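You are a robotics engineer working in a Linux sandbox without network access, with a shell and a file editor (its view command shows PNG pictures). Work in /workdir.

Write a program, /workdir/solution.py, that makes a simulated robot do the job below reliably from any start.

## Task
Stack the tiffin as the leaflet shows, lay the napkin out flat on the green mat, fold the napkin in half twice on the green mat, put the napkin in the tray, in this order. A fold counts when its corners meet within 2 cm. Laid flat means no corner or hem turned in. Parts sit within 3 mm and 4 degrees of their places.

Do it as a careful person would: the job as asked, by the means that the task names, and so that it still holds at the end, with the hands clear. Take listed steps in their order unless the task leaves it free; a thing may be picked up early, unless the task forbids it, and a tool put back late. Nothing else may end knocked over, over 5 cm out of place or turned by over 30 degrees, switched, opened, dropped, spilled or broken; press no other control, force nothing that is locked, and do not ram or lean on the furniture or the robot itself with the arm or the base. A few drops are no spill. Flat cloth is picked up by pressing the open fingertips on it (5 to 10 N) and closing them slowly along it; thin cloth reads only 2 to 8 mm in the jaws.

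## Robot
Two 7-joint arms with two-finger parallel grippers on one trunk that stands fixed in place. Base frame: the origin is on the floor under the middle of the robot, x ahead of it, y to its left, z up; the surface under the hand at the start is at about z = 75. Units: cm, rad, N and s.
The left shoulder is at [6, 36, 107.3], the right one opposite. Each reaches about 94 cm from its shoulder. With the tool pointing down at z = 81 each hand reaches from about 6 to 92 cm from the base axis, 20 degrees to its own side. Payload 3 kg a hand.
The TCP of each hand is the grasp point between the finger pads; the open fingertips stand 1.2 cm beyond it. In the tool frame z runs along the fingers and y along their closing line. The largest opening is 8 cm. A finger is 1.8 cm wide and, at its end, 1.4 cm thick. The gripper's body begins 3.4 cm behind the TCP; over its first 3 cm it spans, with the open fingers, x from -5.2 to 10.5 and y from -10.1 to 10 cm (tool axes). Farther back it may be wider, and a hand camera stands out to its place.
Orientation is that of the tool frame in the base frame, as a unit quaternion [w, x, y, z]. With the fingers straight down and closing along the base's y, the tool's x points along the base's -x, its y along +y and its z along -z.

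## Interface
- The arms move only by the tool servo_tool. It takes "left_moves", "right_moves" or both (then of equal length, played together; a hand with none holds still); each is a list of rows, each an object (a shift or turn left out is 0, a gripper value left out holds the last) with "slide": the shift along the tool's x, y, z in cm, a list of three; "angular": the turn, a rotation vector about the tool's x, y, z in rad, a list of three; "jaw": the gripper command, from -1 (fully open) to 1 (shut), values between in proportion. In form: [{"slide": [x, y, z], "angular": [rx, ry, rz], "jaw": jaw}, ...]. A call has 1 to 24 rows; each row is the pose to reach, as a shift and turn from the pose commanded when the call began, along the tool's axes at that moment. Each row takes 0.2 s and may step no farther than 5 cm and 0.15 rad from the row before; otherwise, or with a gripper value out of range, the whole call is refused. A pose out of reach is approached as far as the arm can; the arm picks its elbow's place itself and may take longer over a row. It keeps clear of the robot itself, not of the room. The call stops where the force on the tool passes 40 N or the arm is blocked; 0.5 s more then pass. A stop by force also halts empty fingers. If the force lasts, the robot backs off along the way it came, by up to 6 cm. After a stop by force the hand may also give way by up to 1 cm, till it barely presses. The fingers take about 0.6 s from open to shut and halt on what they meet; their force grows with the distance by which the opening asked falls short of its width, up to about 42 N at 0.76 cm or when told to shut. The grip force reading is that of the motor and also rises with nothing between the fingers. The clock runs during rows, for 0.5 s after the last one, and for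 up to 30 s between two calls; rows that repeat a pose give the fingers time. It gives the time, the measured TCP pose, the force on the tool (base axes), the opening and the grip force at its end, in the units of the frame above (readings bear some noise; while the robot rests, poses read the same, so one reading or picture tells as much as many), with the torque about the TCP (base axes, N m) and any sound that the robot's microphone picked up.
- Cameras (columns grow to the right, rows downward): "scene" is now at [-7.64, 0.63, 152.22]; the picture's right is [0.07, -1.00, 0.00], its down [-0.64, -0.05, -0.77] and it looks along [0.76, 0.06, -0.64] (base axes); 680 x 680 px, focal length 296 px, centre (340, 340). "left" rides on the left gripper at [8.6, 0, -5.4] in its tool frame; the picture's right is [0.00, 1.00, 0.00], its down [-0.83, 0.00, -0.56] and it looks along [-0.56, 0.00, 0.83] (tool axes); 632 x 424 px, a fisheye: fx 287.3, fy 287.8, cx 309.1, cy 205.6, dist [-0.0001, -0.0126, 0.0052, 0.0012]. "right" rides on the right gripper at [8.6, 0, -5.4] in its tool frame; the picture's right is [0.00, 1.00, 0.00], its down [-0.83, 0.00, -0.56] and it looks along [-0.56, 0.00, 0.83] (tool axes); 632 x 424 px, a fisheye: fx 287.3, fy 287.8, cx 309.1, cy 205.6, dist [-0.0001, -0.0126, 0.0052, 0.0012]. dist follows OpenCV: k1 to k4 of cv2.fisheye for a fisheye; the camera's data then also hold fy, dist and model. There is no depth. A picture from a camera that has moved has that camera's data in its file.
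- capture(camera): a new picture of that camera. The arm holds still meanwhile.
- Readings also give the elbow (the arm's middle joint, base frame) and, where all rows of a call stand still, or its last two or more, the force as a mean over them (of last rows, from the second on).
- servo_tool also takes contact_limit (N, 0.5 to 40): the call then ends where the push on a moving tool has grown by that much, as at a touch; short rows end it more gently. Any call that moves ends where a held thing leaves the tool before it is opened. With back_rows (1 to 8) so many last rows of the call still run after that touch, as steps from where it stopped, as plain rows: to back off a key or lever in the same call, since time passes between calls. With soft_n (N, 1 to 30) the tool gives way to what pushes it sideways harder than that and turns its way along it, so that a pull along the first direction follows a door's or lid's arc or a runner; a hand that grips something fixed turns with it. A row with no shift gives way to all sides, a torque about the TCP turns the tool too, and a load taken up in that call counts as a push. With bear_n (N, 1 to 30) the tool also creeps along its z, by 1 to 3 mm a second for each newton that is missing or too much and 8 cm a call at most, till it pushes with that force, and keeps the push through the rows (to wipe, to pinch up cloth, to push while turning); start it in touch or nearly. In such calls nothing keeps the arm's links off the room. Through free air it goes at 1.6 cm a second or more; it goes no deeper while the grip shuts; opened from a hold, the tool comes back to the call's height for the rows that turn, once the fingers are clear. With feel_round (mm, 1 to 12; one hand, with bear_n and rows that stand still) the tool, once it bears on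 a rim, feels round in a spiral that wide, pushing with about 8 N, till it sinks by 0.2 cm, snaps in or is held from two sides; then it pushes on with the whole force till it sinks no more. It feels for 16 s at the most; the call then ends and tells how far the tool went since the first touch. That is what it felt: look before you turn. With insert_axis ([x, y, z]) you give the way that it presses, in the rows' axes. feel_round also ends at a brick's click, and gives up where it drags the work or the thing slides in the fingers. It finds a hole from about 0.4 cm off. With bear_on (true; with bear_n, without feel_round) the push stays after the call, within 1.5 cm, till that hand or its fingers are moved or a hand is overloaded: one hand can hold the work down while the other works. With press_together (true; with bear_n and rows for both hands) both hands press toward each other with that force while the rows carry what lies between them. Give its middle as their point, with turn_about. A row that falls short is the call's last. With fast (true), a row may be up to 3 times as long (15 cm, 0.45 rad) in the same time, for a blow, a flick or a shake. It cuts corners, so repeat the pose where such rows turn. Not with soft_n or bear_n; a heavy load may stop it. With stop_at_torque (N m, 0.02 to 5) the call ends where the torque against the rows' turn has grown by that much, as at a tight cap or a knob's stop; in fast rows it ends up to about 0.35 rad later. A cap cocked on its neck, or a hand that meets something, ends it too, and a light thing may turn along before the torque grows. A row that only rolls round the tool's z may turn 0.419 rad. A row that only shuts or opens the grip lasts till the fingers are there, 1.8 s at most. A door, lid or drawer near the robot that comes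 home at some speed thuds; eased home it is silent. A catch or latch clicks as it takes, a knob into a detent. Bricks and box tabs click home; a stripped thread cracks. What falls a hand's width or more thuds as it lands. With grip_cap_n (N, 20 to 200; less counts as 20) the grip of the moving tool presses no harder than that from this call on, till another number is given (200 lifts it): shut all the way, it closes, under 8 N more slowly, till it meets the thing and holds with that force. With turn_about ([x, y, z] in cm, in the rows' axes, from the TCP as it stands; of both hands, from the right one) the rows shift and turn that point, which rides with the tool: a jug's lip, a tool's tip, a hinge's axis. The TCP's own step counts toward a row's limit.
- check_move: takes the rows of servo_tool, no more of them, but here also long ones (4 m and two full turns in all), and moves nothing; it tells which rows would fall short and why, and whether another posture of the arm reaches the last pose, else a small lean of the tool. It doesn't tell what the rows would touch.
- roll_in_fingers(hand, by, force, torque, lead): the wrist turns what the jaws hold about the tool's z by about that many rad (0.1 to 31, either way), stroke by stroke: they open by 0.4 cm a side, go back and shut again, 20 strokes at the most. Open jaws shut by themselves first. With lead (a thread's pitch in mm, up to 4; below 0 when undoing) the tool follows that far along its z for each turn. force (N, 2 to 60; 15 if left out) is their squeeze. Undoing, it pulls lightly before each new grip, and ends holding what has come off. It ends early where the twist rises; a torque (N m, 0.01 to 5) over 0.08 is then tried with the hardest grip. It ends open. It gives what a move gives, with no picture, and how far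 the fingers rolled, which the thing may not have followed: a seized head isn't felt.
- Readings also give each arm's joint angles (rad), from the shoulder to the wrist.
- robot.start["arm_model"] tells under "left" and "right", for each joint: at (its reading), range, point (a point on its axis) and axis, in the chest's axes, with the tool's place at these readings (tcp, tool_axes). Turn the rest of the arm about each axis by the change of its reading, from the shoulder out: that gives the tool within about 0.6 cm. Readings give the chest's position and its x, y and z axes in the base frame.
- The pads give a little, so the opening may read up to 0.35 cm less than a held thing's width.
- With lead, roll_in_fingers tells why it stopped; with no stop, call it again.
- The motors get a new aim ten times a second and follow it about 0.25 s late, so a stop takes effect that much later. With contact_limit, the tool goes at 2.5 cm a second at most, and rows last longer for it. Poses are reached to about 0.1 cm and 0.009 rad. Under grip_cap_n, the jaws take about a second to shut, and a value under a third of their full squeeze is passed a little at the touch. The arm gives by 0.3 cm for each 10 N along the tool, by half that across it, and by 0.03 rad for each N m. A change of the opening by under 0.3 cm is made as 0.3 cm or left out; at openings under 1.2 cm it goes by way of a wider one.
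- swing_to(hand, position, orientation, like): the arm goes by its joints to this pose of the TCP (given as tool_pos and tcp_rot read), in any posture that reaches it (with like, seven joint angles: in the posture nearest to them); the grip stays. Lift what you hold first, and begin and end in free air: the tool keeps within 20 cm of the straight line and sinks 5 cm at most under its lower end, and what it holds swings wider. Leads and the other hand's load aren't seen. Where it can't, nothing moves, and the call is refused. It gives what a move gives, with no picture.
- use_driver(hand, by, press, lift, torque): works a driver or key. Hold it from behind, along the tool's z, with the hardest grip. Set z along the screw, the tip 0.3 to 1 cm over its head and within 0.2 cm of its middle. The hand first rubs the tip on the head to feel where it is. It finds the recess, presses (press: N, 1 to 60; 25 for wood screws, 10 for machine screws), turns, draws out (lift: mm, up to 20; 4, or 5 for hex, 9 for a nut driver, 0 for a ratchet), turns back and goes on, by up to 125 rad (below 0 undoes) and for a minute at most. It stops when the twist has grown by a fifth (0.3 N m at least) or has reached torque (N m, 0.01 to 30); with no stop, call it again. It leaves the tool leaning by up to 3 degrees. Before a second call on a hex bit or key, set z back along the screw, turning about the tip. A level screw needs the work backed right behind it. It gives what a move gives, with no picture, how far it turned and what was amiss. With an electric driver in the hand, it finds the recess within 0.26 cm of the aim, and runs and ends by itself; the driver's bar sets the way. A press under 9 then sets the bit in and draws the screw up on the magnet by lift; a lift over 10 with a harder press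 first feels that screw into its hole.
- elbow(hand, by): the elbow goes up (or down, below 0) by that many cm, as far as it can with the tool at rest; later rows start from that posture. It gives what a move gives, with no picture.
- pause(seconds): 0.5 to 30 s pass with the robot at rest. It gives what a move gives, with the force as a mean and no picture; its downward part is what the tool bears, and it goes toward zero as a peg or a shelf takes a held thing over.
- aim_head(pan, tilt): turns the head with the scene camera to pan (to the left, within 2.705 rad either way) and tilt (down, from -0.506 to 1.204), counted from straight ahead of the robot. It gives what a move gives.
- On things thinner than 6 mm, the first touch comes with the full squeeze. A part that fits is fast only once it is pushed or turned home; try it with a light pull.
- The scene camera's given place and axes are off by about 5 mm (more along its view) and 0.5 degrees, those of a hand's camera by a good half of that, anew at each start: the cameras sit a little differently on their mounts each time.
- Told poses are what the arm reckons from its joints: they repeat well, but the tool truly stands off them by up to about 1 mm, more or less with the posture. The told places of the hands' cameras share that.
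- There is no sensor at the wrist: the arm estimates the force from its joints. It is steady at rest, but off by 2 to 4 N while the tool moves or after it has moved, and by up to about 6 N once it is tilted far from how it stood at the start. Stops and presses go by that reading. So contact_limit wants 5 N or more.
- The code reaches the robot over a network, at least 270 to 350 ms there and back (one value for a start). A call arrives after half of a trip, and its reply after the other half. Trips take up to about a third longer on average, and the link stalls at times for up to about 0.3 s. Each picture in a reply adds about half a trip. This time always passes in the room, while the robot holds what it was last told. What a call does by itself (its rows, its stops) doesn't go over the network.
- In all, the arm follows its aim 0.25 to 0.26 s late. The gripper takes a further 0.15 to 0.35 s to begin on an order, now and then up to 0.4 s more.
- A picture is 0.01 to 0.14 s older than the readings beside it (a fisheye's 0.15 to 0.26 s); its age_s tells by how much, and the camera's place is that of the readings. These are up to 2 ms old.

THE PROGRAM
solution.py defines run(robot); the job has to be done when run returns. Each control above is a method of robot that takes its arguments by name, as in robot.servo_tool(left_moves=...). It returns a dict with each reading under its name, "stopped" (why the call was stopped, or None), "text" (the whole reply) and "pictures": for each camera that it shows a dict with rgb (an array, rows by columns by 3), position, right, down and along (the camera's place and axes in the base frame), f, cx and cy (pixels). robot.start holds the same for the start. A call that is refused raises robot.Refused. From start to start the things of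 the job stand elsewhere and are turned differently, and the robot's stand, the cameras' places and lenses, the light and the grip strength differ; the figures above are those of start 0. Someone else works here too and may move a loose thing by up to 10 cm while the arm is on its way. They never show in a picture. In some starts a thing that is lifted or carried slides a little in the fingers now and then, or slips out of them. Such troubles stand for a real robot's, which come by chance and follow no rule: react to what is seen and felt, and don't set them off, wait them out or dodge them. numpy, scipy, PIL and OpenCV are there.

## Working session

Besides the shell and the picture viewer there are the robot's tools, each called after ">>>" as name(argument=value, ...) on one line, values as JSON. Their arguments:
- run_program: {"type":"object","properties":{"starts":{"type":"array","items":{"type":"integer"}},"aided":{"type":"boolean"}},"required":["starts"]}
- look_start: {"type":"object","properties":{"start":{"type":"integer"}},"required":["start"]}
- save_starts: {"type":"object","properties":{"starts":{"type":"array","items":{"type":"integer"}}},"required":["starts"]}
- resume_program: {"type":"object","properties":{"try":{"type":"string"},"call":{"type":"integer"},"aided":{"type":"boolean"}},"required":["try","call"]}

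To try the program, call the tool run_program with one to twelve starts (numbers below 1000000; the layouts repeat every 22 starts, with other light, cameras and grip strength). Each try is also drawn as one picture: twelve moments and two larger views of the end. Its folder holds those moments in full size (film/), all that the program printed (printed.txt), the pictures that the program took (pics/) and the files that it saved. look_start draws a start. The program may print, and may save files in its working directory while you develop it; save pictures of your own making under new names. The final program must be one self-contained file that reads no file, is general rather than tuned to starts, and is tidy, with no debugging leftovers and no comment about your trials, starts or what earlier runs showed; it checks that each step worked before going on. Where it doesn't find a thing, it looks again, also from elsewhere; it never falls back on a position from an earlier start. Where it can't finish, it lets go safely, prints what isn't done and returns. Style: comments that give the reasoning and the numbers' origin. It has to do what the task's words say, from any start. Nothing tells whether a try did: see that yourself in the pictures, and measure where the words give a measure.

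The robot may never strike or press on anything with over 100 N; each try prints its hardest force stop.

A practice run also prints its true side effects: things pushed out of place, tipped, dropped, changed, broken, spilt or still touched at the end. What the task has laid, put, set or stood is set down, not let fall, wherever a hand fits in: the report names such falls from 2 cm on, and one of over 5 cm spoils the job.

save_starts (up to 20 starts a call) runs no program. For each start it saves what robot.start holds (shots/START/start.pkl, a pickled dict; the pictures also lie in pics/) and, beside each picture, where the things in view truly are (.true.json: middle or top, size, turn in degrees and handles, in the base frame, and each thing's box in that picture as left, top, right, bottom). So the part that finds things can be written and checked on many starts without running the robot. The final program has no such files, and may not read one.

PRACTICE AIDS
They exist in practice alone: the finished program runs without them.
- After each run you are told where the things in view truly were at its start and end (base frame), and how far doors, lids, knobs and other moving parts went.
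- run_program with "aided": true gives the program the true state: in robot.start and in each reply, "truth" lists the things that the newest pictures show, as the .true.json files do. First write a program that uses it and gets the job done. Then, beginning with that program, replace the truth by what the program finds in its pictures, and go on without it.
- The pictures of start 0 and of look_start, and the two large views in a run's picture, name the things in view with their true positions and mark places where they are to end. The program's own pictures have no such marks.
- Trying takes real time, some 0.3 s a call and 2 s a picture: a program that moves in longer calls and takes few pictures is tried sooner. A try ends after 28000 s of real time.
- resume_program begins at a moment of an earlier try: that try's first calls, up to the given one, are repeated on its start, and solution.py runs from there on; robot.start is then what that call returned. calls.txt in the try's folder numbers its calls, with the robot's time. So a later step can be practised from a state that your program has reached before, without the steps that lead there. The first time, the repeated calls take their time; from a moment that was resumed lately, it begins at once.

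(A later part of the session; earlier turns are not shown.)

```bash
cd /workdir; cat dev/dbg.py dev/x6.py dev/x8.py dev/mk.sh dev/ed.py dev/mockbase.py dev/m5.py; ls dev; ls src
```

```text
# ======== dev only
np.set_printoptions(suppress=True, linewidth=200)
def _r(x):
    if isinstance(x, (np.ndarray, np.floating, float)): return np.round(x, 2)
    if isinstance(x, dict): return {k: _r(v) for k, v in x.items()}
    if isinstance(x, (tuple, list)): return '(' + ' '.join(str(_r(v)) for v in x) + ')'
    return x
def run(robot):
    import traceback
    try:
        main(robot)
    except GiveUp as e:
        log('GIVEUP', e)
    except Exception:
        log('CRASH', traceback.format_exc()[-900:])
def log(*a):
    with open('log.txt', 'a') as f:
        f.write(' '.join(str(_r(x)) for x in a).replace('array', '') + '\n')

_note = Arms.note
def note(self, r):
    extra = [l for l in r['text'].split('\n') if not l.startswith(('left_', 'right_', 'time_s', 'chest', 'head', 'taken', 'left joints', 'right joints', 'truth', 'stops so far'))]
    if extra and r.get('stopped') is not None and 'changed by as much' not in r['stopped'] or (extra and not r.get('stopped') and hasattr(self, 'reply')):
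        log('   !!', r.get('time_s'), str(extra)[:300])
    return _note(self, r)
Arms.note = note

def truth(r, name, key='centre'):
    for t in r.get('truth', []):
        if t['name'] == name and key in t:
            return t

def nap(a, cam, tag=''):
    r = a.robot.capture(camera=cam)
    t = truth(r, 'napkin')
    if t:
        c = np.array(t['own_corners'])
        log('   NAP', tag, t['own_corners'], 'open', t['lies_open'], 'top', t['top_z'], 'sides', np.round(np.linalg.norm(c - np.roll(c, -1, 0), axis=1), 1))
        return c
    log('   NAP', tag, 'not seen')

def say(a, tag, hands=HANDS):
    r = a.reply
    for h in hands:
        log(tag, h, 't', r['time_s'], a.at[h], 'F', r[h + '_wrist_force'], 'w', r[h + '_gripper_width'], 'q7', r[h + '_joint angles'][6], (r['stopped'] or '')[:20])
print = log
VARIANT = 0
NPIC = [0]; TRUE = [None]
def picture(self, hand):
    r = self.arms.robot.capture(camera=hand); NPIC[0] += 1
    t = truth(r, 'napkin')
    if t and self.mat is not None:
        c = TRUE[0] = np.array(t['own_corners'])
        log('  pic%d' % NPIC[0], hand[0], 't%d' % self.arms.reply['time_s'], ' '.join('%.1f,%.1f,%.1f' % (p[0], p[1], p[2] - 75.2) for p in c), 'open', t['lies_open'], 'top %.1f' % (t['top_z'] - 75.2), 'sides', np.round(np.linalg.norm(c - np.roll(c, -1, 0), axis=1), 1), 'max %.1f' % np.linalg.norm(c[:, None] - c, axis=-1).max())
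    return Picture(r['pictures'][hand], self.arms.at[hand], self.arms.width(hand), self.mounts[hand])
Cell.picture = picture
def traced(cls, name):
    f = getattr(cls, name)
    def g(self, *a, **k):
        if cls is Napkin: log('>', name)
        r = f(self, *a, **k)
        if cls is not Napkin: log('   .', name, r, [round(self.arms.width(h), 2) for h in HANDS])
        return r
    setattr(cls, name, g)
for n in ('open_up', 'turn_over', 'fold_across', 'fold_along', 'put_in_tray'): traced(Napkin, n)
for n in ('gather', 'lay'): traced(Fingers, n)
def fake_tiffin(cell):
    t = Tiffin(cell); t.axis = cell.mat[:2] + (-8.5, 24.5); t.bail = 0.0; t.count = 4; t.note_obstacles()
def main(robot):
    cell = Cell(robot)
    cell.survey()
    log('mat', cell.mat)
    fake_tiffin(cell)
    n = Napkin(cell)
    n.find_tray()
    flat = n.spread()
    strip = n.fold_across(flat)
    quarter = strip and n.fold_along(strip)
    quarter and n.put_in_tray(quarter)
import os, re
LIMIT = 770
m = re.search(r'start(\d+)', os.getcwd()); START = int(m[1]) if m else 0
ORDER = [143, 145, 146, 147, 149, 150, 153, 154, 156, 161, 173, 133]
IDX = ORDER.index(START) if START in ORDER else START
def peek(self, tag):
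    log('   @', tag)
    self.cell.picture(min(HANDS, key=lambda h: self.arms.at[h][2] + 0.1 * abs(self.arms.at[h][1])))
def peeking(cls, name):
    f = getattr(cls, name)
    def g(self, *a, **k):
        r = f(self, *a, **k)
        if PEEK[0]: peek(self, name)
        return r
    setattr(cls, name, g)
PEEK = [False]
for n in ('gather', 'sweep'): peeking(Fingers, n)
def staged(name, on, margin):
    f = getattr(Napkin, name)
    def g(self, *a, **k):
        if self.arms.reply['time_s'] > LIMIT - margin: raise GiveUp('time')
        PEEK[0] = on
        return f(self, *a, **k)
    setattr(Napkin, name, g)
for a in (('open_up', False, 130), ('turn_over', False, 90), ('smooth', False, 30), ('fold_across', False, 90), ('fold_along', False, 70), ('put_in_tray', False, 20)): staged(*a)
_note2 = Arms.note
STATE = {'flip': {h: False for h in HANDS}, 'prev': None, 'things': {}}
def note2(self, r):
    for h in HANDS:
        q = r[h + '_joint angles']; flip = abs(q[0]) > 1.5 and abs(q[2]) > 1.5 or q[5] < 0
        if flip != STATE['flip'][h]:
            log('   FLIP', h, flip, r['time_s'], 'from', STATE['prev'][h], 'to', r[h + '_tool_pos'], self.at[h][3:], q)
        STATE['flip'][h] = flip
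        if 'meet the other' in r['text'] or 'leant' in r['text'] or 'passed its limit' in r['text'] and h + ' hand' in r['text']:
            log('   joints', h[0], r[h + '_tool_pos'], q, r[h + '_wrist_force'])
    for name in ('tiffin leaflet', 'tray'):
        t = truth(r, name)
        if t:
            if name in STATE['things'] and dist(t['centre'], STATE['things'][name][0]) > 0.15: log('   MOVED', name, STATE['things'][name], t['centre'], r['time_s'])
            STATE['things'][name] = t['centre'], r['time_s']
    out = _note2(self, r)
    STATE['prev'] = {h: (self.at[h].copy(), r[h + '_joint angles']) for h in HANDS}
    return out
Arms.note = note2
Napkin.peek = lambda self, tag: peek(self, tag)
_fa = Napkin.fold_across
def main(robot):
    log('START', [(t['name'], t['centre']) for t in robot.start.get('truth', []) if t['name'] in ('tiffin leaflet', 'tray') and 'centre' in t])
    cell = Cell(robot)
    cell.survey()
    log('mat', cell.mat, 'mounts', [list(np.round(cell.mounts[h], 4)) for h in HANDS].__repr__().replace('np.float64', ''))
    fake_tiffin(cell)
    n = Napkin(cell)
    n.find_tray()
    _to = n.turn_over; count = [0]
    def to(sight):
        n.LIMITS = (1.25 + 0.35 * count[0], 1.5 + 0.35 * count[0]); count[0] += 1
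        return _to(sight)
    n.turn_over = to
    for _ in range(3):
        flat = n.spread()
        strip = n.fold_across(flat)
        if not strip:
            log('STRIP REJECTED'); strip = Strip(n.look(CLOTH + 0.3), flat.stripes)
            if strip.lengths[1::2].max() > 15.5: n.fingers.put_down(); continue
        quarter = n.fold_along(strip)
        if not quarter:
            log('QUARTER REJECTED'); quarter = Quarter(n.look(CLOTH + 0.8), flat.stripes, n.side)
            if quarter.lengths.max() > 16.5: n.fingers.put_down(); continue
        def O(over, floor):
            if cell.arms.reply['time_s'] > LIMIT - 20: raise GiveUp('time')
            q = Quad(n.look(floor + 0.8).border)
            if q.lengths.max() > 17: return False
            corner = min(q.corners, key=lambda c: dist(c, TRUE[0][:, :2].mean(0)))
            log('carry O', 'over' if over else 'same', floor)
            ok = n.carry(q, corner, floor, np.array([67.0, n.lane - 4]), nearest_turn(PI / 4 - bearing(corner - q.centre), 0, PI / 2), over)
            q = Quad(n.look(CLOTH + 0.8).border)
            log('quarter', q.corners.ravel(), q.lengths, q.gaps, q.excess, ok)
            return ok and q.lengths.max() < 17
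        def T():
            q = Quad(n.look(CLOTH + 0.8).border) if IDX % 2 else quarter
            log('carry T', n.side)
            log('TRAY', n.put_in_tray(q))
            return True
        over = IDX % 4 < 2
        if IDX % 2: O(over, MAT) and T() and O(not over, TRAY_FLOOR)
        else: T() and O(over, TRAY_FLOOR) and O(not over, MAT)
        log('DONE', cell.arms.reply['time_s'])
        n.fingers.put_down()
Napkin.MIRROR = -0.4
#!/bin/bash
cd /workdir; cat src/[a-y]_*.py dev/dbg.py $(for x in "$@"; do echo dev/$x.py; done) > solution.py; python3 -c "import ast;ast.parse(open('solution.py').read())"
def sub(f, a, b):
    f = '/workdir/' + f
    s = open(f).read(); assert s.count(a) == 1, (f, a, s.count(a)); open(f, 'w').write(s.replace(a, b))
def block(f, start, end, text):
    f = '/workdir/' + f
    s = open(f).read(); a = s.index(start); b = s.index(end, a + 1) if end else len(s)
    open(f, 'w').write(s[:a] + text + s[b:])
G, H, F, D = 'src/g_cloth.py', 'src/h_napkin.py', 'src/f_sight.py', 'src/d_cell.py'
"""dry run of the napkin code: ideal arms, painted pictures"""
exec(open('/workdir/dev/off.py').read())
SHAKE = True; START = 0
class Mock:
    def __init__(s, y0):
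        s.y0 = y0; s.P = {h: np.array([58., 30 * SIDE[h], 105]) for h in HANDS}; s.R = {h: np.diag([-1., 1, -1]) for h in HANDS}; s.w = {h: 8. for h in HANDS}
        s.t = 0; s.start = s.reply(); s.poly = np.array([(83,-24),(87.7,-24),(89,-30),(91.6,-40.3),(82,-44.5),(75,-34),(83,-29)]) + (0, y0 - 2.5); s.cell = None; s.square = (np.zeros(2), 0.3); s.worst = {}
    def reply(s, stopped=None):
        r = {'stopped': stopped, 'text': '', 'time_s': s.t}
        for h in HANDS:
            q = Rotation.from_matrix(s.R[h]).as_quat(); r[h + '_tool_pos'] = s.P[h].copy(); r[h + '_tcp_rot'] = [q[3], *q[:3]]; r[h + '_gripper_width'] = s.w[h]; r[h + '_wrist_force'] = 0; r[h + '_joint angles'] = [0, 0, 0, 2, 0, 1, 0]
        return r
    def servo_tool(s, contact_limit=None, bear_n=None, fast=False, **m):
        stop = None; paths = {}
        for h in HANDS:
            rows = m.get(h + '_moves')
            if not rows: continue
            assert 1 <= len(rows) <= 24
            P0, R0 = s.P[h], s.R[h]; s.t += 0.2 * len(rows) / len(m) + 0.8 / len(m)
            for r in rows:
                P = P0 + R0 @ r['slide']; R = R0 @ Rotation.from_rotvec(r['angular']).as_matrix()
                assert dist(P, s.P[h]) <= (15 if fast else 5) and np.linalg.norm(Rotation.from_matrix(s.R[h].T @ R).as_rotvec()) <= 0.15, (h, P, s.P[h])
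                s.P[h], s.R[h] = P, R
                if 'jaw' in r: s.w[h] = max(4 * (1 - r['jaw']), 0.2)
                q = Rotation.from_matrix(R).as_quat(); p = pose_from(P, [q[3], *q[:3]], s.cell.arms.at[h][3])
                if s.cell.obstacles:
                    for k, v, bad in (('stretch', stretch(h, p), lambda v: v > 71), ('clear', -s.cell.clearance(p, s.w[h]), lambda v: v > -0.3), ('wrist', SIDE[h] * (p[3] - azimuth(h, p)), lambda v: v > 2.1)):
                        key = (s.stage, h, k)
                        if bad(v) and v > s.worst.get(key, (-99,))[0]: s.worst[key] = (round(v, 2), p.round(2))
                if contact_limit and P[2] < 76.5: stop = 'touch'; break
                if contact_limit and P[2] > 90 and dist(s.P['left'], s.P['right']) > 23: stop = 'touch'; break
                paths.setdefault(h, []).append((p, s.w[h]))
        n = max([len(v) for v in paths.values()] + [0])
        for i in range(n):
            pp = {h: paths[h][min(i, len(paths[h]) - 1)] if h in paths else (pose_from(s.P[h], s.reply()[h + '_tcp_rot'], 0), 0) for h in HANDS}
            if dist(pp['left'][0][:3], pp['right'][0][:3]) < 40:
                mi, ha = hand_boxes(pp['left'][1]); pts = np.concatenate([a + b * box_points(*[(-1, 1)] * 3, (5, 5, 5)) for a, b in zip(mi, ha)]); pts = pp['left'][0][:3] + pts @ tool_axes(pp['left'][0]).T
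                mi, ha = hand_boxes(pp['right'][1]); g = np.linalg.norm(np.maximum(np.abs(((pts - pp['right'][0][:3]) @ tool_axes(pp['right'][0]))[:, None] - mi) - ha, 0), axis=-1).min()
                key = (s.stage, 'hands')
                if g < 3.5 and -g > s.worst.get(key, (-99,))[0]: s.worst[key] = (round(-g, 2), pp['left'][0].round(2), pp['right'][0].round(2))
        return s.reply(stop)
    def capture(s, camera):
        c, n = math.cos(CAMERA_TILT), math.sin(CAMERA_TILT); C = s.R[camera] @ np.array([[0, 1, 0], [-c, 0, -n], [-n, 0, c]]).T
        d = dict(position=s.P[camera] + s.R[camera] @ CAMERA, right=C[:, 0], down=C[:, 1], along=C[:, 2], f=287.3, fy=287.8, cx=309.1, cy=205.6, dist=np.zeros(4), rgb=np.full((424, 632, 3), 150, np.uint8))
        p = Picture(d, s.cell.arms.at[camera], 8, np.zeros(6))
        def paint(poly, z, col):
            pts = np.concatenate([np.linspace(a, b, 30) for a, b in zip(poly, np.roll(poly, -1, 0))]); cv2.fillPoly(d['rgb'], [(p.project(lifted(pts, z)) * 16).astype(np.int32)], col, shift=4)
        paint(turned(lifted(rect(-10.5, 10.5, -10.5, 10.5), 0), -0.3)[:, :2] + (57, s.y0 - 33), TRAY_RIM, (160, 120, 80)); keep = d['rgb'].copy(); paint(s.poly, 75.4, (170, 60, 55)); mask = (d['rgb'] != keep).any(-1)
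        o, a = s.square
        for k in range(-3, 13):
            for r in (rect(1 + 2.92 * k, 1.9 + 2.92 * k, -9, 36), rect(-9, 36, 1 + 2.92 * k, 1.9 + 2.92 * k)): paint(turned(lifted(r, 0), a)[:, :2] + o, 75.4, (190, 150, 140))
        d['rgb'][~mask] = keep[~mask]
        return {'pictures': {camera: d}}
rect = lambda a, b, c, d: np.array([(a, c), (b, c), (b, d), (a, d)], float)

import builtins; _print = builtins.print
def sq(x, y, a, far=27.2, near=0): return turned(lifted(rect(near, far, 0, 27.2), 0), a)[:, :2] + (x, y), (np.array([x, y]), a)
def setup(y0):
    m = Mock(y0); cell = m.cell = Cell(m); cell.mat = np.array([66.55, y0, 0, 32.4, 34.8]); m.stage = 'start'
    leaflet = box_points((0, 0), (-23, 23), (0, 27), count=(1, 24, 14)); leaflet[:, 0] = 16.6 + 0.6 * leaflet[:, 2]; cell.obstacles['leaflet'] = leaflet + (66.55, y0, 75)
    t = Tiffin(cell); t.axis = cell.mat[:2] + (-8.5, 24.5); t.bail = 0.0; t.count = 4; t.note_obstacles()
    n = Napkin(cell); n.place = cell.mat[:2].copy()
    return m, cell, n
exec(open('/workdir/dev/mockbase.py').read())
print = lambda *a: None
Napkin.peek = lambda *a: None
_st = Fingers.stance
def st_(self, *a, **k):
    r = _st(self, *a, **k); _print('      stance', r and (r[0], r[1][3:].round(2))); return r
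Fingers.stance = st_
for y0, sh in itertools.product((2.5, -7.5, 12.5, 22.5), (-0.7, 0.7)):
    m, cell, n = setup(y0); _print('=====', y0, sh)
    m.poly, m.square = sq(51.2, y0 - 15.1, 0, 25.8)
    n.find_tray()
    s = n.look(); Q = Square(s); Q.shear = sh
    m.stage = 'across'; t = m.t; m.poly = rect(63.2, 76.5, n.lane - 13.6, n.lane + 13.6); m.square = (np.array([49.4, y0 - 15.1]), 0); st = n.fold_across(Q); _print('across', st and (st.tips.round(1).ravel()), round(m.t - t))
    m.stage = 'along'; t = m.t; m.poly = rect(63.2, 76.5, n.lane - 13.6, n.lane - 0.5) if sh < 0 else rect(63.2, 76.5, n.lane + 0.5, n.lane + 13.6); q = n.fold_along(st); _print('along', q, round(m.t - t))
    q = Quarter(n.look(), n.stripes, n.side)
    for tx, ty, th in ((56.5, -32.5, -16), (52.4, -34.1, -28), (54.8, -35.1, -31), (58.2, -33.4, 23), (61.3, -31.5, 6)):
        n.tray = (np.array([tx, y0 + ty]), math.radians(th))
        rim = box_points((-10.2, 10.2), (-10.2, 10.2), (TRAY_RIM, TRAY_RIM), (15, 15, 1)); rim = rim[np.abs(rim[:, :2]).max(1) > 10]
        cell.obstacles['tray'] = turned(rim, n.tray[1]) + lifted(n.tray[0], 0.0)
        m.stage = 'tow%d' % th; t = m.t; _print('tow', th, n.tow(q), round(m.t - t))
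    for over in (0, 1):
        m.stage = 'O%d' % over; _print('O', over, n.carry(q, q.open_corner, MAT, np.array([67.0, n.lane - 4]), 0.0, over))
    for k, v in m.worst.items(): _print('   ', k, v)
aid.py
base.py
brief.py
cal039.pkl
cam.py
crop.py
dbg.py
e1.py
e2.py
e3.py
e4.py
e5.py
e6.py
e7.py
e8.py
e9.py
ed.py
est.py
f2.py
far.py
folds.py
ids.py
last.sh
last2.py
line.py
m2.py
m3.py
m4.py
m5.py
m6.py
mk.sh
mock.py
mockbase.py
mont.py
off.py
ov.py
prim.py
r.sh
seq.py
short.sh
st.py
t1.py
t10.py
t11.py
t12.py
t13.py
t14.py
t15.py
t16.py
t17.py
t2.py
t3.py
t4.py
t5.py
t6.py
t7.py
t8.py
t9.py
tif.py
tracks.py
x1.py
x10.py
x11.py
x12.py
x2.py
x3.py
x4.py
x5.py
x6.py
x7.py
x8.py
x9.py
y1.py
y2.py
z.py
a_core.py
b_camera.py
c_find.py
d_cell.py
e_tiffin.py
f_sight.py
g_cloth.py
h_napkin.py
```

```bash
cd /workdir; cat dev/f2.py | head -40; cat dev/st.py | head -50; ls runs 2>/dev/null | tail -3; ls
```

```text
import sys,re,glob,numpy as np
np.set_printoptions(suppress=True,precision=1,linewidth=200)
def cs(l): return np.array([[float(v) for v in p.split(',')] for p in l.split()[3:7]])
def f(p): return ','.join('%.1f'%v for v in p)
for d in sorted(sum((glob.glob(f'/workdir/runs/{r}_start*') for r in sys.argv[1:]),[])):
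    L=[re.sub(r' +',' ',l).strip() for l in open(d+'/log.txt')]
    last=None; names=None; prev=''
    for l in L:
        if l.startswith('pic'): last=cs(l); pic=l.split()[0][3:]; top=l.split()[10]
        if l.startswith('square'): sq=l.split('] [')[1].split(']')[0]
        if l.startswith('> fold_across'):
            c=last; o=np.argsort(c[:,0]); n=sorted(o[:2],key=lambda i:c[i,1]); fa=sorted(o[2:],key=lambda i:c[i,1]); names=[n[0],fa[0],fa[1],n[1]]; flat=c[names]
            u=(flat[1]+flat[2]-flat[0]-flat[3])[:2]/2; v=(flat[2]+flat[3]-flat[0]-flat[1])[:2]/2
            print('==',d.split('_start')[-1],'flat p'+pic,'z(NR,FR,FL,NL)',flat[:,2],'shear %.1f'%(u@v/np.linalg.norm(v)),'gaps(NL,NR,FR,FL)',sq)
        if names is None: continue
        c=last[names]
        if l.startswith('strip'): print('  strip p'+pic,'top-bot R',f(c[1]-c[0]),'L',f(c[2]-c[3]),'| Q',l[l.index('] [')+2:].rsplit('[',1)[0])
        if l.startswith('drag'): print('    ',l)
        sp='xy %.1f 3d %.1f top %s | '%(np.linalg.norm(c[:,None,:2]-c[:,:2],axis=-1).max(),np.linalg.norm(c[:,None]-c,axis=-1).max(),top)+' '.join(f(p) for p in c-[*c[0,:2],0])
        if l.startswith('quarter'): print('  quart p'+pic,sp,'| Q',l[l.index('] [')+2:])
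        if l.startswith(('carry','fold_along','. gather')): print('    ',l)
        if l.startswith('pic') and prev.startswith('@'): print('  '+prev[:9],'p'+pic,sp)
        prev=l
        if l.startswith('> open_up'): names=None
        if l.startswith(('STRIP','QUARTER','TRAY')): print('    ',l)
import sys; sys.path.insert(0,'/workdir/dev')
from off import *
import pickle
from multiprocessing import Pool
jobs=[]
for d in sorted(glob.glob('/workdir/runs/06[6-9]_start*')+glob.glob('/workdir/runs/07*_start*')):
    if not os.path.exists(d+'/log.txt'): continue
    L=[re.sub(r' +',' ',l).strip() for l in open(d+'/log.txt')]; last=None; flat=None
    for l in L:
        if l.startswith('pic'): last=int(l.split()[0][3:])
        if l.startswith('> fold_across'): flat=last
        if l.startswith('strip') and flat: jobs.append((os.path.basename(d),flat,last)); flat=None
def one(j):
    try:
        run,a,b=j; P,C=shot(run,a); Q=Square(Sight(P,C[:,:2].mean(0)))
        o=np.argsort(C[:,0]); n=sorted(o[:2],key=lambda i:C[i,1]); fa=sorted(o[2:],key=lambda i:C[i,1]); names=[n[0],fa[0],fa[1],n[1]]
        P,D=shot(run,b); S=Sight(P,D[:,:2].mean(0)-(5,0),CLOTH+0.3); st=Strip(S,Q.stripes); D=D[names]
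        top=Weave(S).count_from(Q.stripes,st.centre,np.array([NAPKIN/4,0.]))
        uf=[top.at(st.on_side(0,s))[0] for s in (0.85,0.15)]
        ends=[np.mean([edge_in_lane(S.border,st.on_side(k,s),st.out[k],0.5) for s in sh],0) for k,sh in ((1,(0.65,0.8)),(3,(0.2,0.35)))]
        ve=[top.at(e)[1] for e in ends]
        far=[top.at(edge_in_lane(S.border,st.on_side(2,s),st.out[2],0.5))[0] for s in (0.12,0.88)]
        return dict(name=run[:3]+':'+run[9:]+':%d'%b,shear=Q.shear,fg=Q.gaps[::14],fm=np.linalg.norm(Q.corners[[1,2,3,0]]-C[names,:2],axis=1),corners=st.corners,tips=st.tips,lengths=st.lengths,gaps=st.gaps,uf=uf,ve=ve,far=far,R=D[1]-D[0],L=D[2]-D[3],D=D)
    except Exception as e: return None
if __name__=='__main__':
    with Pool(8) as p: r=[x for x in p.map(one,jobs) if x]
    pickle.dump(r,open('/tmp/strips.pk','wb'))
    for x in r: print(x['name'],'sh %.1f'%x['shear'],'R',x['R'].round(1),'L',x['L'].round(1),'len',x['lengths'].round(1),'uf',np.round(x['uf'],1),'ve',np.round(x['ve'],1),'far',np.round(x['far'],1),'tiperr',(x['tips']-x['D'][1:3,:2]).ravel().round(1))
075_start156
075_start161
075_start173
dev
pics
runs
shots
solution.py
src
start0
v
```

```bash
cd /workdir; for r in 073 074 075; do echo == $r; python3 dev/f2.py $r 2>&1 | cut -c1-220; done | head -120
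```

```text
== 073
== 121 flat p20 z(NR,FR,FL,NL) [0.1 0.7 0.8 0.4] shear -0.4 gaps(NL,NR,FR,FL) 0.79 0.6 0.69 1.03
     . gather True (0.18 0.18)
  strip p21 top-bot R 1.3,0.3,0.4 L 0.3,-1.0,0.8 | Q [26.63 12.43 26.96 12.27] [0.05 0.15 0.31 1.76] 0.32 S 1.0 -2.36 
     drag 1.66
  strip p22 top-bot R 4.0,1.9,-0.6 L -0.7,0.8,1.2 | Q [27.37 14.64 28.78 11.52] [0.04 0.5 2.03 1.56] 1.08 S 1.0 -3.47 
     drag 2.77
  strip p23 top-bot R 6.8,4.6,-0.8 L -1.2,2.8,1.2 | Q [29.09 15.07 26.23 13.45] [0.54 1.17 0.15 1.76] 2.14 S 0.9 -0.17 
     STRIP REJECTED
     fold_along left [ 0. 0. 0. 0.21 -0.15 -0.03] 5.8
     . gather True (0.2 5.44)
  quart p25 xy 23.0 3d 23.0 top 2.9 | 0.0,0.0,1.5 7.7,5.8,0.5 4.9,2.7,0.1 4.3,22.6,0.1 | Q [17.01 16.76 18.26 12.85] [0.79 2.13 1.11 0.14] 1.43 S 0.7 5.19 [-0.54 -0.05 -0.84 0.37 -4.17 -3.09]
     drag [3.71 3.19]
  quart p26 xy 24.3 3d 24.3 top 2.8 | 0.0,0.0,1.5 7.8,5.8,0.1 8.6,6.5,-0.1 3.6,24.0,0.1 | Q [16.73 19.36 16.87 12.64] [0.57 2.56 0.96 0.46] 2.12 S 0.55 2.92 [-1.48 -2.51 -1.78 -2.09 -1.58 0.34]
     QUARTER REJECTED
== 124 flat p24 z(NR,FR,FL,NL) [0.3 1.4 0.3 0.4] shear -0.3 gaps(NL,NR,FR,FL) 0.22 0.38 0.38 0.79
     . gather True (0.18 0.18)
  strip p25 top-bot R -0.8,-0.3,1.2 L 0.1,-1.0,0.7 | Q [26.97 13.22 27.58 13.42] [0.19 0.12 0.71 0.58] 0.27 S 1.0 -0.47 
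== 128 flat p22 z(NR,FR,FL,NL) [0.1 0.8 0.6 0.1] shear -1.0 gaps(NL,NR,FR,FL) 0.58 1.28 0. 1.02
     . gather True (0.19 0.2)
  strip p23 top-bot R 0.5,-0.4,1.1 L 0.2,-0.4,0.7 | Q [26.37 13.45 26.87 12.66] [0.77 0.24 0. 0.46] 0.2 S 0.97 0.07 
     drag -0.77
  strip p24 top-bot R 0.2,-0.5,0.6 L 0.6,-0.6,0.7 | Q [26.38 13.63 27.47 12.22] [0.36 0.35 0.06 0.53] 0.13 S 0.97 -0.06 
     drag -0.64
  strip p25 top-bot R 0.2,-1.0,0.4 L 1.1,-1.0,0.7 | Q [26.48 13.47 27.91 12.1 ] [0.15 0.28 0.12 0.82] 0.24 S 0.98 -0.3 
     fold_along left [ 0. 0. 0. -0.03 0. -0. ] 5.8
     . gather True (0.39 5.4)
  quart p26 xy 1.2 3d 1.2 top 1.4 | 0.0,0.0,0.4 0.0,-0.8,0.5 0.4,-1.1,0.7 0.0,-0.5,1.3 | Q [12.92 13.93 13.36 11.99] [0.05 0.58 0.18 0.23] 0.46 S 1.0 0.81 [-0.26 -0.12 -0.56 0.18 -0.52 0.62]
     drag [ 0.24 -0.6 ]
  quart p27 xy 1.3 3d 1.4 top 1.5 | 0.0,0.0,0.3 0.0,-0.8,0.5 0.4,-1.2,0.6 0.1,-0.8,1.4 | Q [12.88 14.14 12.87 12.19] [0.06 0.77 0.2 0.09] 0.54 S 1.0 0.55 [-0.25 -0.29 -0.55 0.01 -0.46 0.02]
== 130 flat p17 z(NR,FR,FL,NL) [0.8 1.  0.5 0.1] shear 1.4 gaps(NL,NR,FR,FL) 0.63 0.49 0.35 0.3 
     . gather True (0.19 0.19)
  strip p18 top-bot R -0.2,1.8,1.8 L 0.2,0.3,0.4 | Q [26.64 13.25 27.43 13.27] [0.2 0.13 0.91 0.38] 0.53 S 1.0 -1.31 
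     drag 0.61
  strip p19 top-bot R 0.0,2.1,1.9 L 0.1,0.8,0.1 | Q [26.68 12.76 27.77 13.55] [0.03 0.12 0.74 0.38] 0.73 S 1.0 -1.21 
     drag 0.51
  strip p20 top-bot R 0.2,2.5,2.0 L 0.0,1.1,-0.1 | Q [26.64 12.69 28.16 13.49] [0.06 0.22 0.92 0.42] 0.79 S 1.0 -1.22 
     fold_along left [ 0. 0. 0. 0.01 -0.15 -0. ] 5.8
     . gather True (0.42 5.36)
  quart p21 xy 3.3 3d 3.3 top 2.8 | 0.0,0.0,0.1 1.0,2.4,0.1 -0.5,-0.2,0.9 0.9,2.8,1.2 | Q [13.43 12.53 14.47 13.72] [1.26 0.15 1.5 1.2 ] 0.35 S 0.93 2.87 [0.31 1. 0.01 2.23 0.02 2.87]
     drag [ 0.08 -1.79]
  quart p22 xy 3.8 3d 3.8 top 3.0 | 0.0,0.0,0.1 0.9,2.1,0.1 -0.4,-1.5,0.3 0.9,1.1,1.2 | Q [13.65 12.28 14.9 13.41] [0.89 0.29 1.74 0.08] 0.47 S 0.94 3.74 [ 0.32 2.52 0.02 3.74 -0.02 2.72]
     QUARTER REJECTED
     carry (right [ 0. 0. 0. -0.11 0. -0. ] [72.7 1.03] [-0.11 -0.99])
     . gather True (7.03 0.27)
     TRAY False
== 155 flat p16 z(NR,FR,FL,NL) [0.1 0.4 0.9 0.7] shear -0.8 gaps(NL,NR,FR,FL) 0.41 0. 0.35 0.32
     . gather True (0.2 0.2)
  strip p17 top-bot R 0.3,-0.5,0.3 L 0.4,-1.1,1.5 | Q [26.45 12.71 27.7 13.19] [0.13 0.22 0.07 0.37] 0.58 S 1.0 -0.65 
     fold_along right [ 0. 0. 0. -0.02 0. -0. ] 5.8
     . gather True (5.4 0.42)
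  quart p18 xy 0.9 3d 1.2 top 1.7 | 0.0,0.0,0.1 0.4,-0.2,0.2 -0.1,-0.2,0.3 -0.2,0.5,0.9 | Q [13.05 12.57 13.41 12.64] [0.24 0.12 0.23 0.19] 0.39 S 1.0 1.44 [ 0.25 -0.47 -0.05 0.17 -0.32 0.85]
     drag [ 0.39 -0.95]
  quart p19 xy 0.6 3d 1.1 top 1.8 | 0.0,0.0,0.1 0.5,-0.3,0.1 -0.1,-0.5,0.1 0.1,-0.1,1.1 | Q [12.92 12.46 13.05 12.54] [0.23 0.15 0.2 0.32] 0.37 S 1.0 0.71 [ 0.29 -0.37 -0.01 0.27 -0.02 0.24]
     carry (right [ 0. 0. 0. -0.06 0. -0. ] [ 71.92 -17.76] [-0.06 -1. ])
     . gather True (5.4 0.59)
     TRAY False
== 173 flat p17 z(NR,FR,FL,NL) [1.2 0.3 2.  0.1] shear 0.2 gaps(NL,NR,FR,FL) 0.35 0.48 0.6 0.63
     . gather True (0.19 0.19)
  strip p18 top-bot R 0.6,1.1,1.3 L -0.7,0.4,1.9 | Q [26.51 13.55 27.39 13.19] [0.23 0.19 0.69 0.79] 0.39 S 1.0 0.78 
     drag -1.48
  strip p19 top-bot R 0.2,-0.3,0.9 L 1.0,-1.0,1.9 | Q [26.95 13.79 27.82 12.85] [0.14 0.41 0.47 0.87] 0.54 S 1.0 0.5 
     drag -1.2
  strip p20 top-bot R -0.2,-1.2,0.8 L 2.2,-2.3,1.9 | Q [27.09 13.67 28.79 12.91] [0.14 0.38 0.53 1.7 ] 1.4 S 0.99 0.64 
     STRIP REJECTED
     fold_along left [ 0. 0. 0. -0.15 0. -0. ] 5.8
     . gather True (0.43 5.43)
  quart p22 xy 3.4 3d 3.4 top 2.0 | 0.0,0.0,0.1 -0.1,-1.1,0.1 -0.6,-1.0,0.8 -1.8,1.8,0.8 | Q [13.51 13.65 14.72 12.84] [0.24 0.87 0.52 1.27] 0.28 S 0.86 2.97 [ 0.4 -0.31 0.1 -0.98 -1.1 1.74]
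     drag [ 1.27 -2.17]
  quart p23 xy 2.5 3d 2.5 top 2.2 | 0.0,0.0,0.1 0.2,-2.3,-0.1 0.4,-2.5,0.4 -0.6,-0.7,0.9 | Q [12.95 12.75 14.76 12.44] [0.17 0.1 0.13 1.47] 0.28 S 0.97 1.35 [-0.01 0.68 -0.31 0.02 -0.79 1.09]
     QUARTER REJECTED
     carry (right [ 0. 0. 0. -0.21 0. -0. ] [72.03 9.71] [-0.21 -0.98])
     . gather True (7.97 0.41)
     TRAY False
== 074
== 132 flat p19 z(NR,FR,FL,NL) [0.6 0.4 1.1 0.8] shear -0.5 gaps(NL,NR,FR,FL) 0.41 0.5 0.69 0.22
     . gather True (0.19 0.19)
  strip p20 top-bot R 0.4,0.4,0.8 L -0.3,0.0,1.4 | Q [26.57 12.54 27.05 12.8 ] [0.2 0.07 0.39 0.5 ] 0.46 S 1.0 -0.67 
     fold_along left [0. 0. 0. 0. 0. 0.] 5.8 1.0
     . gather True (0.6 7.99)
  quart p21 xy 2.2 3d 2.7 top 2.0 | 0.0,0.0,0.1 0.3,0.6,0.4 -0.1,0.0,0.5 0.4,2.1,1.8 | Q [13.09 13.02 13.77 13.01] [0.19 0.33 0.67 0.06] 0.5 S 0.95 1.95 [ 0.12 -0.13 -0.18 0.14 0.26 1.81]
     drag [-0.28 -1.81]
  quart p22 xy 1.7 3d 2.1 top 1.9 | 0.0,0.0,0.1 0.3,0.4,0.3 -0.3,-1.1,0.4 0.1,0.6,1.6 | Q [12.67 13.29 14.03 13.07] [0.15 0.29 0.6 0.14] 0.63 S 0.99 1.44 [0.43 0.95 0.13 1.22 0.19 1.42]
     carry 1 right [ 0. 0. 0. -0.1 0. -0. ]
     . gather True (6.98 0.72)
  @ hanging p23 xy 13.5 3d 20.9 top 16.6 | 0.0,0.0,0.5 3.2,11.5,14.3 2.7,11.7,16.3 3.3,13.1,16.5
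  @ release p24 xy 2.4 3d 3.0 top 2.7 | 0.0,0.0,0.1 1.1,1.5,0.1 0.9,-0.9,1.2 1.2,0.0,2.7
  quart p25 xy 2.8 3d 2.8 top 1.8 | 0.0,0.0,0.1 1.0,1.9,0.1 1.0,-0.9,0.2 1.3,-0.4,1.4 | Q [12.89 12.86 13.06 13.59] [0.27 0.24 0.33 0.1 ] 0.38 S 1.0 [0.28 0.12]
     carry 0 right [0. 0. 0. 1.43 0. 0. ]
     . gather True (6.98 0.26)
  @ hanging p27 xy 2.8 3d 3.0 top 17.7 | 0.0,0.0,2.9 0.7,0.9,3.4 0.9,-1.3,4.2 2.7,-0.7,3.9
  @ release p28 xy 2.8 3d 3.4 top 2.6 | 0.0,0.0,0.4 0.4,1.3,0.8 -2.0,0.2,0.7 0.8,0.5,2.6
  quart p30 xy 2.8 3d 3.4 top 2.6 | 0.0,0.0,0.4 0.3,1.3,0.8 -2.1,0.2,0.7 0.7,0.5,2.6 | Q [12.96 13.53 13.04 13.67] [0.2 0.24 0.66 0.09] 0.4 S 1.0 0.56 [0.31 0.47]
     TRAY True
== 135 flat p20 z(NR,FR,FL,NL) [1.2 1.5 0.1 0.1] shear 1.2 gaps(NL,NR,FR,FL) 0.48 0.67 1.28 1.33
     . gather True (0.19 0.19)
  strip p21 top-bot R -0.6,2.2,1.9 L 0.1,-0.2,0.0 | Q [26.76 13.01 27.52 13.34] [0.22 0.15 1.39 0.92] 0.39 S 1.0 0.96 
     fold_along right [ 0. 0. 0. -0.05 0.08 -0. ] 5.8 -1.0
     . gather True (3.46 0.26)
  quart p22 xy 1.1 3d 2.5 top 2.4 | 0.0,0.0,2.4 0.3,0.2,1.3 0.4,1.0,0.1 0.2,1.0,0.1 | Q [12.88 12.23 12.88 12.72] [0.18 0.12 0.13 0.96] 1.0 S 1.0 0.92 [-0.2 0.37 -0.5 -0.5 -0.05 -0.43]
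     QUARTER REJECTED
     carry 0 left [ 0. 0. 0. -1.57 0. -0. ]
     . gather True (0.3 4.53)
  @ hanging p24 xy 5.4 3d 8.1 top 15.9 | 0.0,0.0,6.2 -2.4,-0.2,4.9 -4.6,0.2,4.3 -4.4,-3.1,0.1
  @ release p25 xy 4.3 3d 4.5 top 2.7 | 0.0,0.0,2.4 0.3,-0.8,1.3 0.5,-0.2,0.1 1.8,-3.9,1.1
  quart p26 xy 4.1 3d 4.3 top 2.6 | 0.0,0.0,2.4 0.2,-0.7,1.3 0.2,-0.1,0.1 1.5,-3.8,1.1 | Q [11.65 13.3 15.68 12.97] [0.14 0.13 0.67 0.54] 0.49 S 1.0 [-0.28 0.01]
     carry 2 left [ 0. 0. 0. -1.53 0. -0. ]
     . gather True (0.29 8.0)
  @ hanging p28 xy 5.5 3d 5.6 top 18.7 | 0.0,0.0,15.5 1.5,-1.4,15.5 2.8,-1.8,14.2 0.4,-5.5,14.6
  @ release p29 xy 5.6 3d 7.8 top 9.2 | 0.0,0.0,5.8 0.6,-1.2,1.6 0.9,-0.6,0.4 0.3,-5.6,0.4
  quart p31 xy 5.0 3d 5.4 top 2.4 | 0.0,0.0,2.4 0.5,-0.7,1.5 0.8,-0.2,0.4 0.5,-5.0,0.3 | Q [13.1 12.56 12.33 12.84] [0.15 0.21 0.1 0.51] 0.25 S 1.0 0.31 [-0.28 0.14]
     TRAY True
== 136 flat p22 z(NR,FR,FL,NL) [0.8 0.7 1.3 0.1] shear -3.0 gaps(NL,NR,FR,FL) 0.44 1.3 0.2 0.47
     . gather True (0.2 0.2)
  strip p23 top-bot R 0.4,-2.0,2.7 L -0.2,-1.7,1.0 | Q [25.89 12.66 28.27 12.34] [0.15 0.03 0.23 0.45] 0.56 S 1.0 -1.69 
     fold_along left [0. 0. 0. 0.04 0.04 0. ] 5.0 1.0
     . gather True (0.92 7.99)
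  quart p24 xy 2.2 3d 2.2 top 1.8 | 0.0,0.0,0.0 0.7,-2.1,0.4 0.9,-1.7,0.4 1.5,-0.5,1.2 | Q [12.56 13.15 13.65 13.13] [0.14 0.28 0.65 0.15] 0.25 S 0.98 1.9 [-0.14 -0.42 -0.44 0.56 0.48 1.38]
     drag [-0.67 -1.33]
  quart p25 xy 2.3 3d 2.3 top 1.7 | 0.0,0.0,0.1 0.4,-2.3,0.1 0.6,-2.0,0.2 0.7,-1.6,1.3 | Q [12.66 13.04 13.89 13.15] [0.04 0.1 0.42 0.63] 0.31 S 1.0 1.03 [ 0.53 -0. 0.23 0.98 0.24 0.53]
```

```bash
cd /workdir; python3 dev/f2.py 075 2>&1 | cut -c1-200 | grep -v "gather True\|carry O" | head -110
```

```text
== 143 flat p15 z(NR,FR,FL,NL) [0.3 0.3 0.1 0.9] shear -0.1 gaps(NL,NR,FR,FL) 0.46 0. 0.56 0.93
  strip p16 top-bot R 1.0,1.1,0.2 L 0.4,-0.1,0.0 | Q [26.65 12.42 27.2 13.4 ] [0.08 0.22 0.7 0.92] 0.63 S 1.0 -0.61 
     fold_along left [0. 0. 0. 0.01 0. 0. ] 5.8 -1.0
  quart p17 xy 1.0 3d 1.7 top 1.6 | 0.0,0.0,1.5 -0.2,0.7,1.3 0.2,0.7,0.1 -0.1,1.0,0.1 | Q [12.5 12.87 13.39 12.27] [0.16 0.03 0.64 0.32] 0.27 S 1.0 1.16 [ 0.58 -0.05 0.28 0.18 -0.08 -0.92]
     drag [0.37 0.96]
  quart p18 xy 0.6 3d 1.6 top 1.6 | 0.0,0.0,1.6 -0.4,0.2,1.3 0.0,0.2,0.1 -0.3,0.5,0.1 | Q [12.62 12.83 13.04 12.3 ] [0.15 0.06 0.52 0.29] 0.26 S 1.0 0.53 [ 0.42 0.07 0.12 0.29 -0.02 -0.22]
     carry T -1.0
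  @ taken p20 xy 0.7 3d 1.8 top 3.7 | 0.0,0.0,1.8 -0.4,0.1,1.4 0.2,0.4,0.1 0.1,0.6,0.1
  @ release p21 xy 0.9 3d 1.8 top 3.7 | 0.0,0.0,2.0 -0.8,0.4,1.7 -0.3,0.8,0.4 -0.3,0.3,0.4
  quart p23 xy 1.0 3d 1.9 top 3.0 | 0.0,0.0,2.0 -0.9,0.4,1.6 -0.5,0.8,0.4 -0.7,0.2,0.4 | Q [11.42 10.86 13.38 13.66] [0.29 0.06 0.46 1.19] 1.3 laid 9.73 ([ 61.4 -19.07] 0.11)
     TRAY True
  @ taken p25 xy 1.9 3d 2.6 top 4.3 | 0.0,0.0,2.2 -0.7,-0.3,2.3 -0.9,0.1,0.4 -1.6,-1.0,0.4
  @ hanging p26 xy 2.2 3d 2.5 top 25.4 | 0.0,0.0,23.1 -0.6,-0.1,23.4 -1.2,0.0,21.4 -2.0,-0.8,21.8
  @ release p27 xy 1.6 3d 2.3 top 6.4 | 0.0,0.0,4.4 -0.3,0.5,4.4 0.8,1.4,4.0 0.0,1.6,2.8
  quart p29 xy 2.0 3d 3.0 top 3.9 | 0.0,0.0,-0.1 -0.5,1.1,0.3 -1.0,1.0,2.0 1.0,1.4,2.3 | Q [13.91 13.18 10.45 9.5 ] [1.18 0.67 0.27 1.19] 1.08 True
  quart p31 xy 2.0 3d 3.0 top 3.9 | 0.0,0.0,-0.1 -0.5,1.1,0.3 -1.0,1.0,2.0 1.0,1.4,2.3 | Q [13.62 12.86 9.98 9.55] [1.13 0.62 0.19 1.12] 1.28 False
== 146 flat p16 z(NR,FR,FL,NL) [0.1 0.1 0.9 0.7] shear -1.2 gaps(NL,NR,FR,FL) 0.55 0.6 0.76 0. 
  strip p17 top-bot R 0.9,-1.5,-0.4 L 0.8,-1.0,1.0 | Q [26.27 13.13 27.56 13.15] [0.23 0.13 0.62 0.74] 0.42 S 1.0 -1.63 
     fold_along left [ 0. 0. 0. -0. 0. -0.] 5.8 1.0
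  quart p18 xy 2.3 3d 2.3 top 1.6 | 0.0,0.0,0.5 1.1,-2.0,0.2 0.8,-1.9,0.4 1.1,-0.8,1.5 | Q [12.58 12.86 13.68 12.36] [0.14 0.16 0.61 0.24] 0.21 S 1.0 1.03 [ 0.29 0.09 -0.01 1.03 -0.06 0.76]
     carry T 1.0
  @ taken p20 xy 2.7 3d 2.8 top 3.6 | 0.0,0.0,0.6 -1.5,-2.3,0.1 -1.6,-2.2,0.2 -0.2,-2.1,1.0
  @ release p21 xy 8.2 3d 8.3 top 4.2 | 0.0,0.0,1.2 -2.6,-7.8,0.4 -2.8,-7.7,0.6 -1.4,-6.9,1.1
  quart p23 xy 7.6 3d 7.6 top 2.1 | 0.0,0.0,1.2 -1.8,-7.4,0.6 -1.9,-7.3,0.7 -0.9,-6.3,2.0 | Q [12.77 13.14 15.92 13.4 ] [1.46 0.69 0.9 1.24] 1.58 laid 8.39 ([ 60.84 -32.68] 0.24)
     TRAY True
  quart p25 xy 7.6 3d 7.6 top 2.1 | 0.0,0.0,1.2 -1.8,-7.4,0.6 -1.9,-7.3,0.7 -0.9,-6.3,2.0 | Q [12.6 13.23 16.18 13.47] [1.37 0.58 0.92 1.29] 1.57 False
== 147 flat p17 z(NR,FR,FL,NL) [0.1 1.5 0.3 0.1] shear 0.5 gaps(NL,NR,FR,FL) 0.45 0.18 0.88 0.5 
     STRIP REJECTED
== 150 flat p26 z(NR,FR,FL,NL) [1.4 0.8 1.1 0.1] shear -1.2 gaps(NL,NR,FR,FL) 0.82 0.72 0.12 0.36
  strip p27 top-bot R 0.9,-0.3,0.9 L 1.1,-0.9,1.0 | Q [26.62 12.61 27.05 11.64] [0.12 0.25 0.01 0.2 ] 0.85 S 1.0 -0.92 
== 153 flat p18 z(NR,FR,FL,NL) [0.3 1.2 0.7 1.2] shear 1.1 gaps(NL,NR,FR,FL) 0.43 0.45 0.79 0.26
  strip p19 top-bot R -0.8,1.2,1.2 L 1.4,1.2,1.0 | Q [26.88 13.46 26.88 13.33] [0.1 0.03 0.68 0.18] 0.37 S 1.0 -0.02 
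     fold_along right [ 0. 0. 0. -0.01 0.04 -0. ] 5.8 -1.0
  quart p20 xy 3.1 3d 3.1 top 1.7 | 0.0,0.0,0.7 -2.2,-1.7,0.3 0.5,-0.2,0.6 -0.9,-1.7,0.0 | Q [12.82 12.7 13.12 12.7 ] [0.31 0.14 0.13 0.58] 0.27 S 1.0 0.75 [ 0.51 -0.53 0.21 -0.72 0.03 -0.32]
     carry T -1.0
  @ taken p22 xy 2.9 3d 3.1 top 4.4 | 0.0,0.0,1.2 -1.8,-1.3,0.4 0.7,0.2,1.5 -0.3,-1.1,0.0
  @ release p23 xy 3.3 3d 3.3 top 3.6 | 0.0,0.0,1.0 -1.3,-2.3,0.5 0.3,0.6,1.0 -0.2,0.2,0.4
  quart p25 xy 3.3 3d 3.4 top 2.9 | 0.0,0.0,1.2 -1.4,-2.3,0.5 0.1,0.6,1.3 -0.3,0.1,0.4 | Q [12.06 10.91 13.31 12.37] [0.11 0.11 0.21 0.79] 1.23 laid 9.4 ([ 58.26 -30.93] 0.4)
     TRAY True
  @ taken p27 xy 3.7 3d 3.8 top 4.5 | 0.0,0.0,2.4 -0.6,-3.3,1.8 0.4,0.3,1.3 0.0,-0.5,0.4
  @ hanging p28 xy 3.5 3d 3.8 top 25.6 | 0.0,0.0,23.4 -2.2,-2.5,23.7 0.3,-0.1,22.2 -0.6,-0.8,21.5
  @ release p29 xy 3.4 3d 3.7 top 4.1 | 0.0,0.0,1.5 -2.2,-2.6,2.1 -0.3,0.1,0.4 -2.4,-0.5,0.1
  quart p30 xy 4.3 3d 4.3 top 3.5 | 0.0,0.0,0.1 -3.2,-2.8,0.8 -0.5,-0.4,0.3 -3.9,0.1,0.3 | Q [13.23 12.31 9.65 12.57] [0.99 0.91 0.77 0.44] 1.07 True
  @ taken p32 xy 3.7 3d 3.7 top 4.1 | 0.0,0.0,0.2 -2.6,-2.5,1.2 0.0,0.1,1.2 -1.5,-1.1,0.1
  @ hanging p33 xy 3.7 3d 3.7 top 25.2 | 0.0,0.0,22.7 -2.6,-2.6,23.0 -0.1,0.0,23.7 -1.3,-1.0,22.2
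  @ release p34 xy 3.5 3d 4.2 top 6.0 | 0.0,0.0,4.5 1.0,-2.9,2.1 -0.4,0.3,4.5 0.5,0.2,2.0
  quart p36 xy 5.6 3d 5.9 top 5.9 | 0.0,0.0,1.3 4.0,1.4,1.4 -0.7,3.5,1.0 1.4,5.4,3.2 | Q [11.99 9.51 9.51 11.87] [1.64 1.01 2.16 1.23] 0.85 True
== 156 flat p19 z(NR,FR,FL,NL) [0.4 0.6 0.2 0.1] shear -1.8 gaps(NL,NR,FR,FL) 0.55 1.77 0.14 0.84
  strip p20 top-bot R 1.5,-1.1,1.7 L 0.4,-0.6,0.3 | Q [26.94 12.95 27.55 12.74] [0.12 0.14 0.1 0.37] 0.37 S 1.0 -0.62 
     fold_along right [0. 0. 0. 0.01 0.04 0. ] 5.8 -1.0
  quart p21 xy 2.0 3d 2.2 top 1.3 | 0.0,0.0,1.0 0.8,1.8,0.1 0.9,0.5,0.1 0.8,1.0,0.1 | Q [12.78 13.21 13.23 13.17] [0.13 0.18 0.09 0.42] 0.28 S 1.0 1.02 [ 0.48 -0.9 0.18 -0.66 0.45 -0.63]
     carry T -1.0
  @ taken p23 xy 3.5 3d 3.6 top 3.5 | 0.0,0.0,0.9 2.0,1.9,0.3 2.7,1.0,0.3 3.3,1.3,0.3
  @ release p24 xy 6.1 3d 6.1 top 4.5 | 0.0,0.0,1.2 1.4,2.4,0.6 4.4,3.0,0.9 5.1,3.3,1.1
  quart p26 xy 6.0 3d 6.0 top 2.9 | 0.0,0.0,1.3 1.7,2.5,0.7 4.1,3.4,1.0 4.7,3.8,1.1 | Q [13.68 11.85 14.17 13.44] [0.17 0.41 0.12 0.51] 1.61 laid 9.82 ([ 59.51 -30.63] -0.3)
     TRAY True
  quart p28 xy 6.0 3d 6.0 top 2.9 | 0.0,0.0,1.3 1.7,2.5,0.7 4.1,3.4,1.0 4.7,3.8,1.1 | Q [13.96 12.02 14.07 13.43] [0.16 0.42 0.23 0.46] 1.53 False
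```

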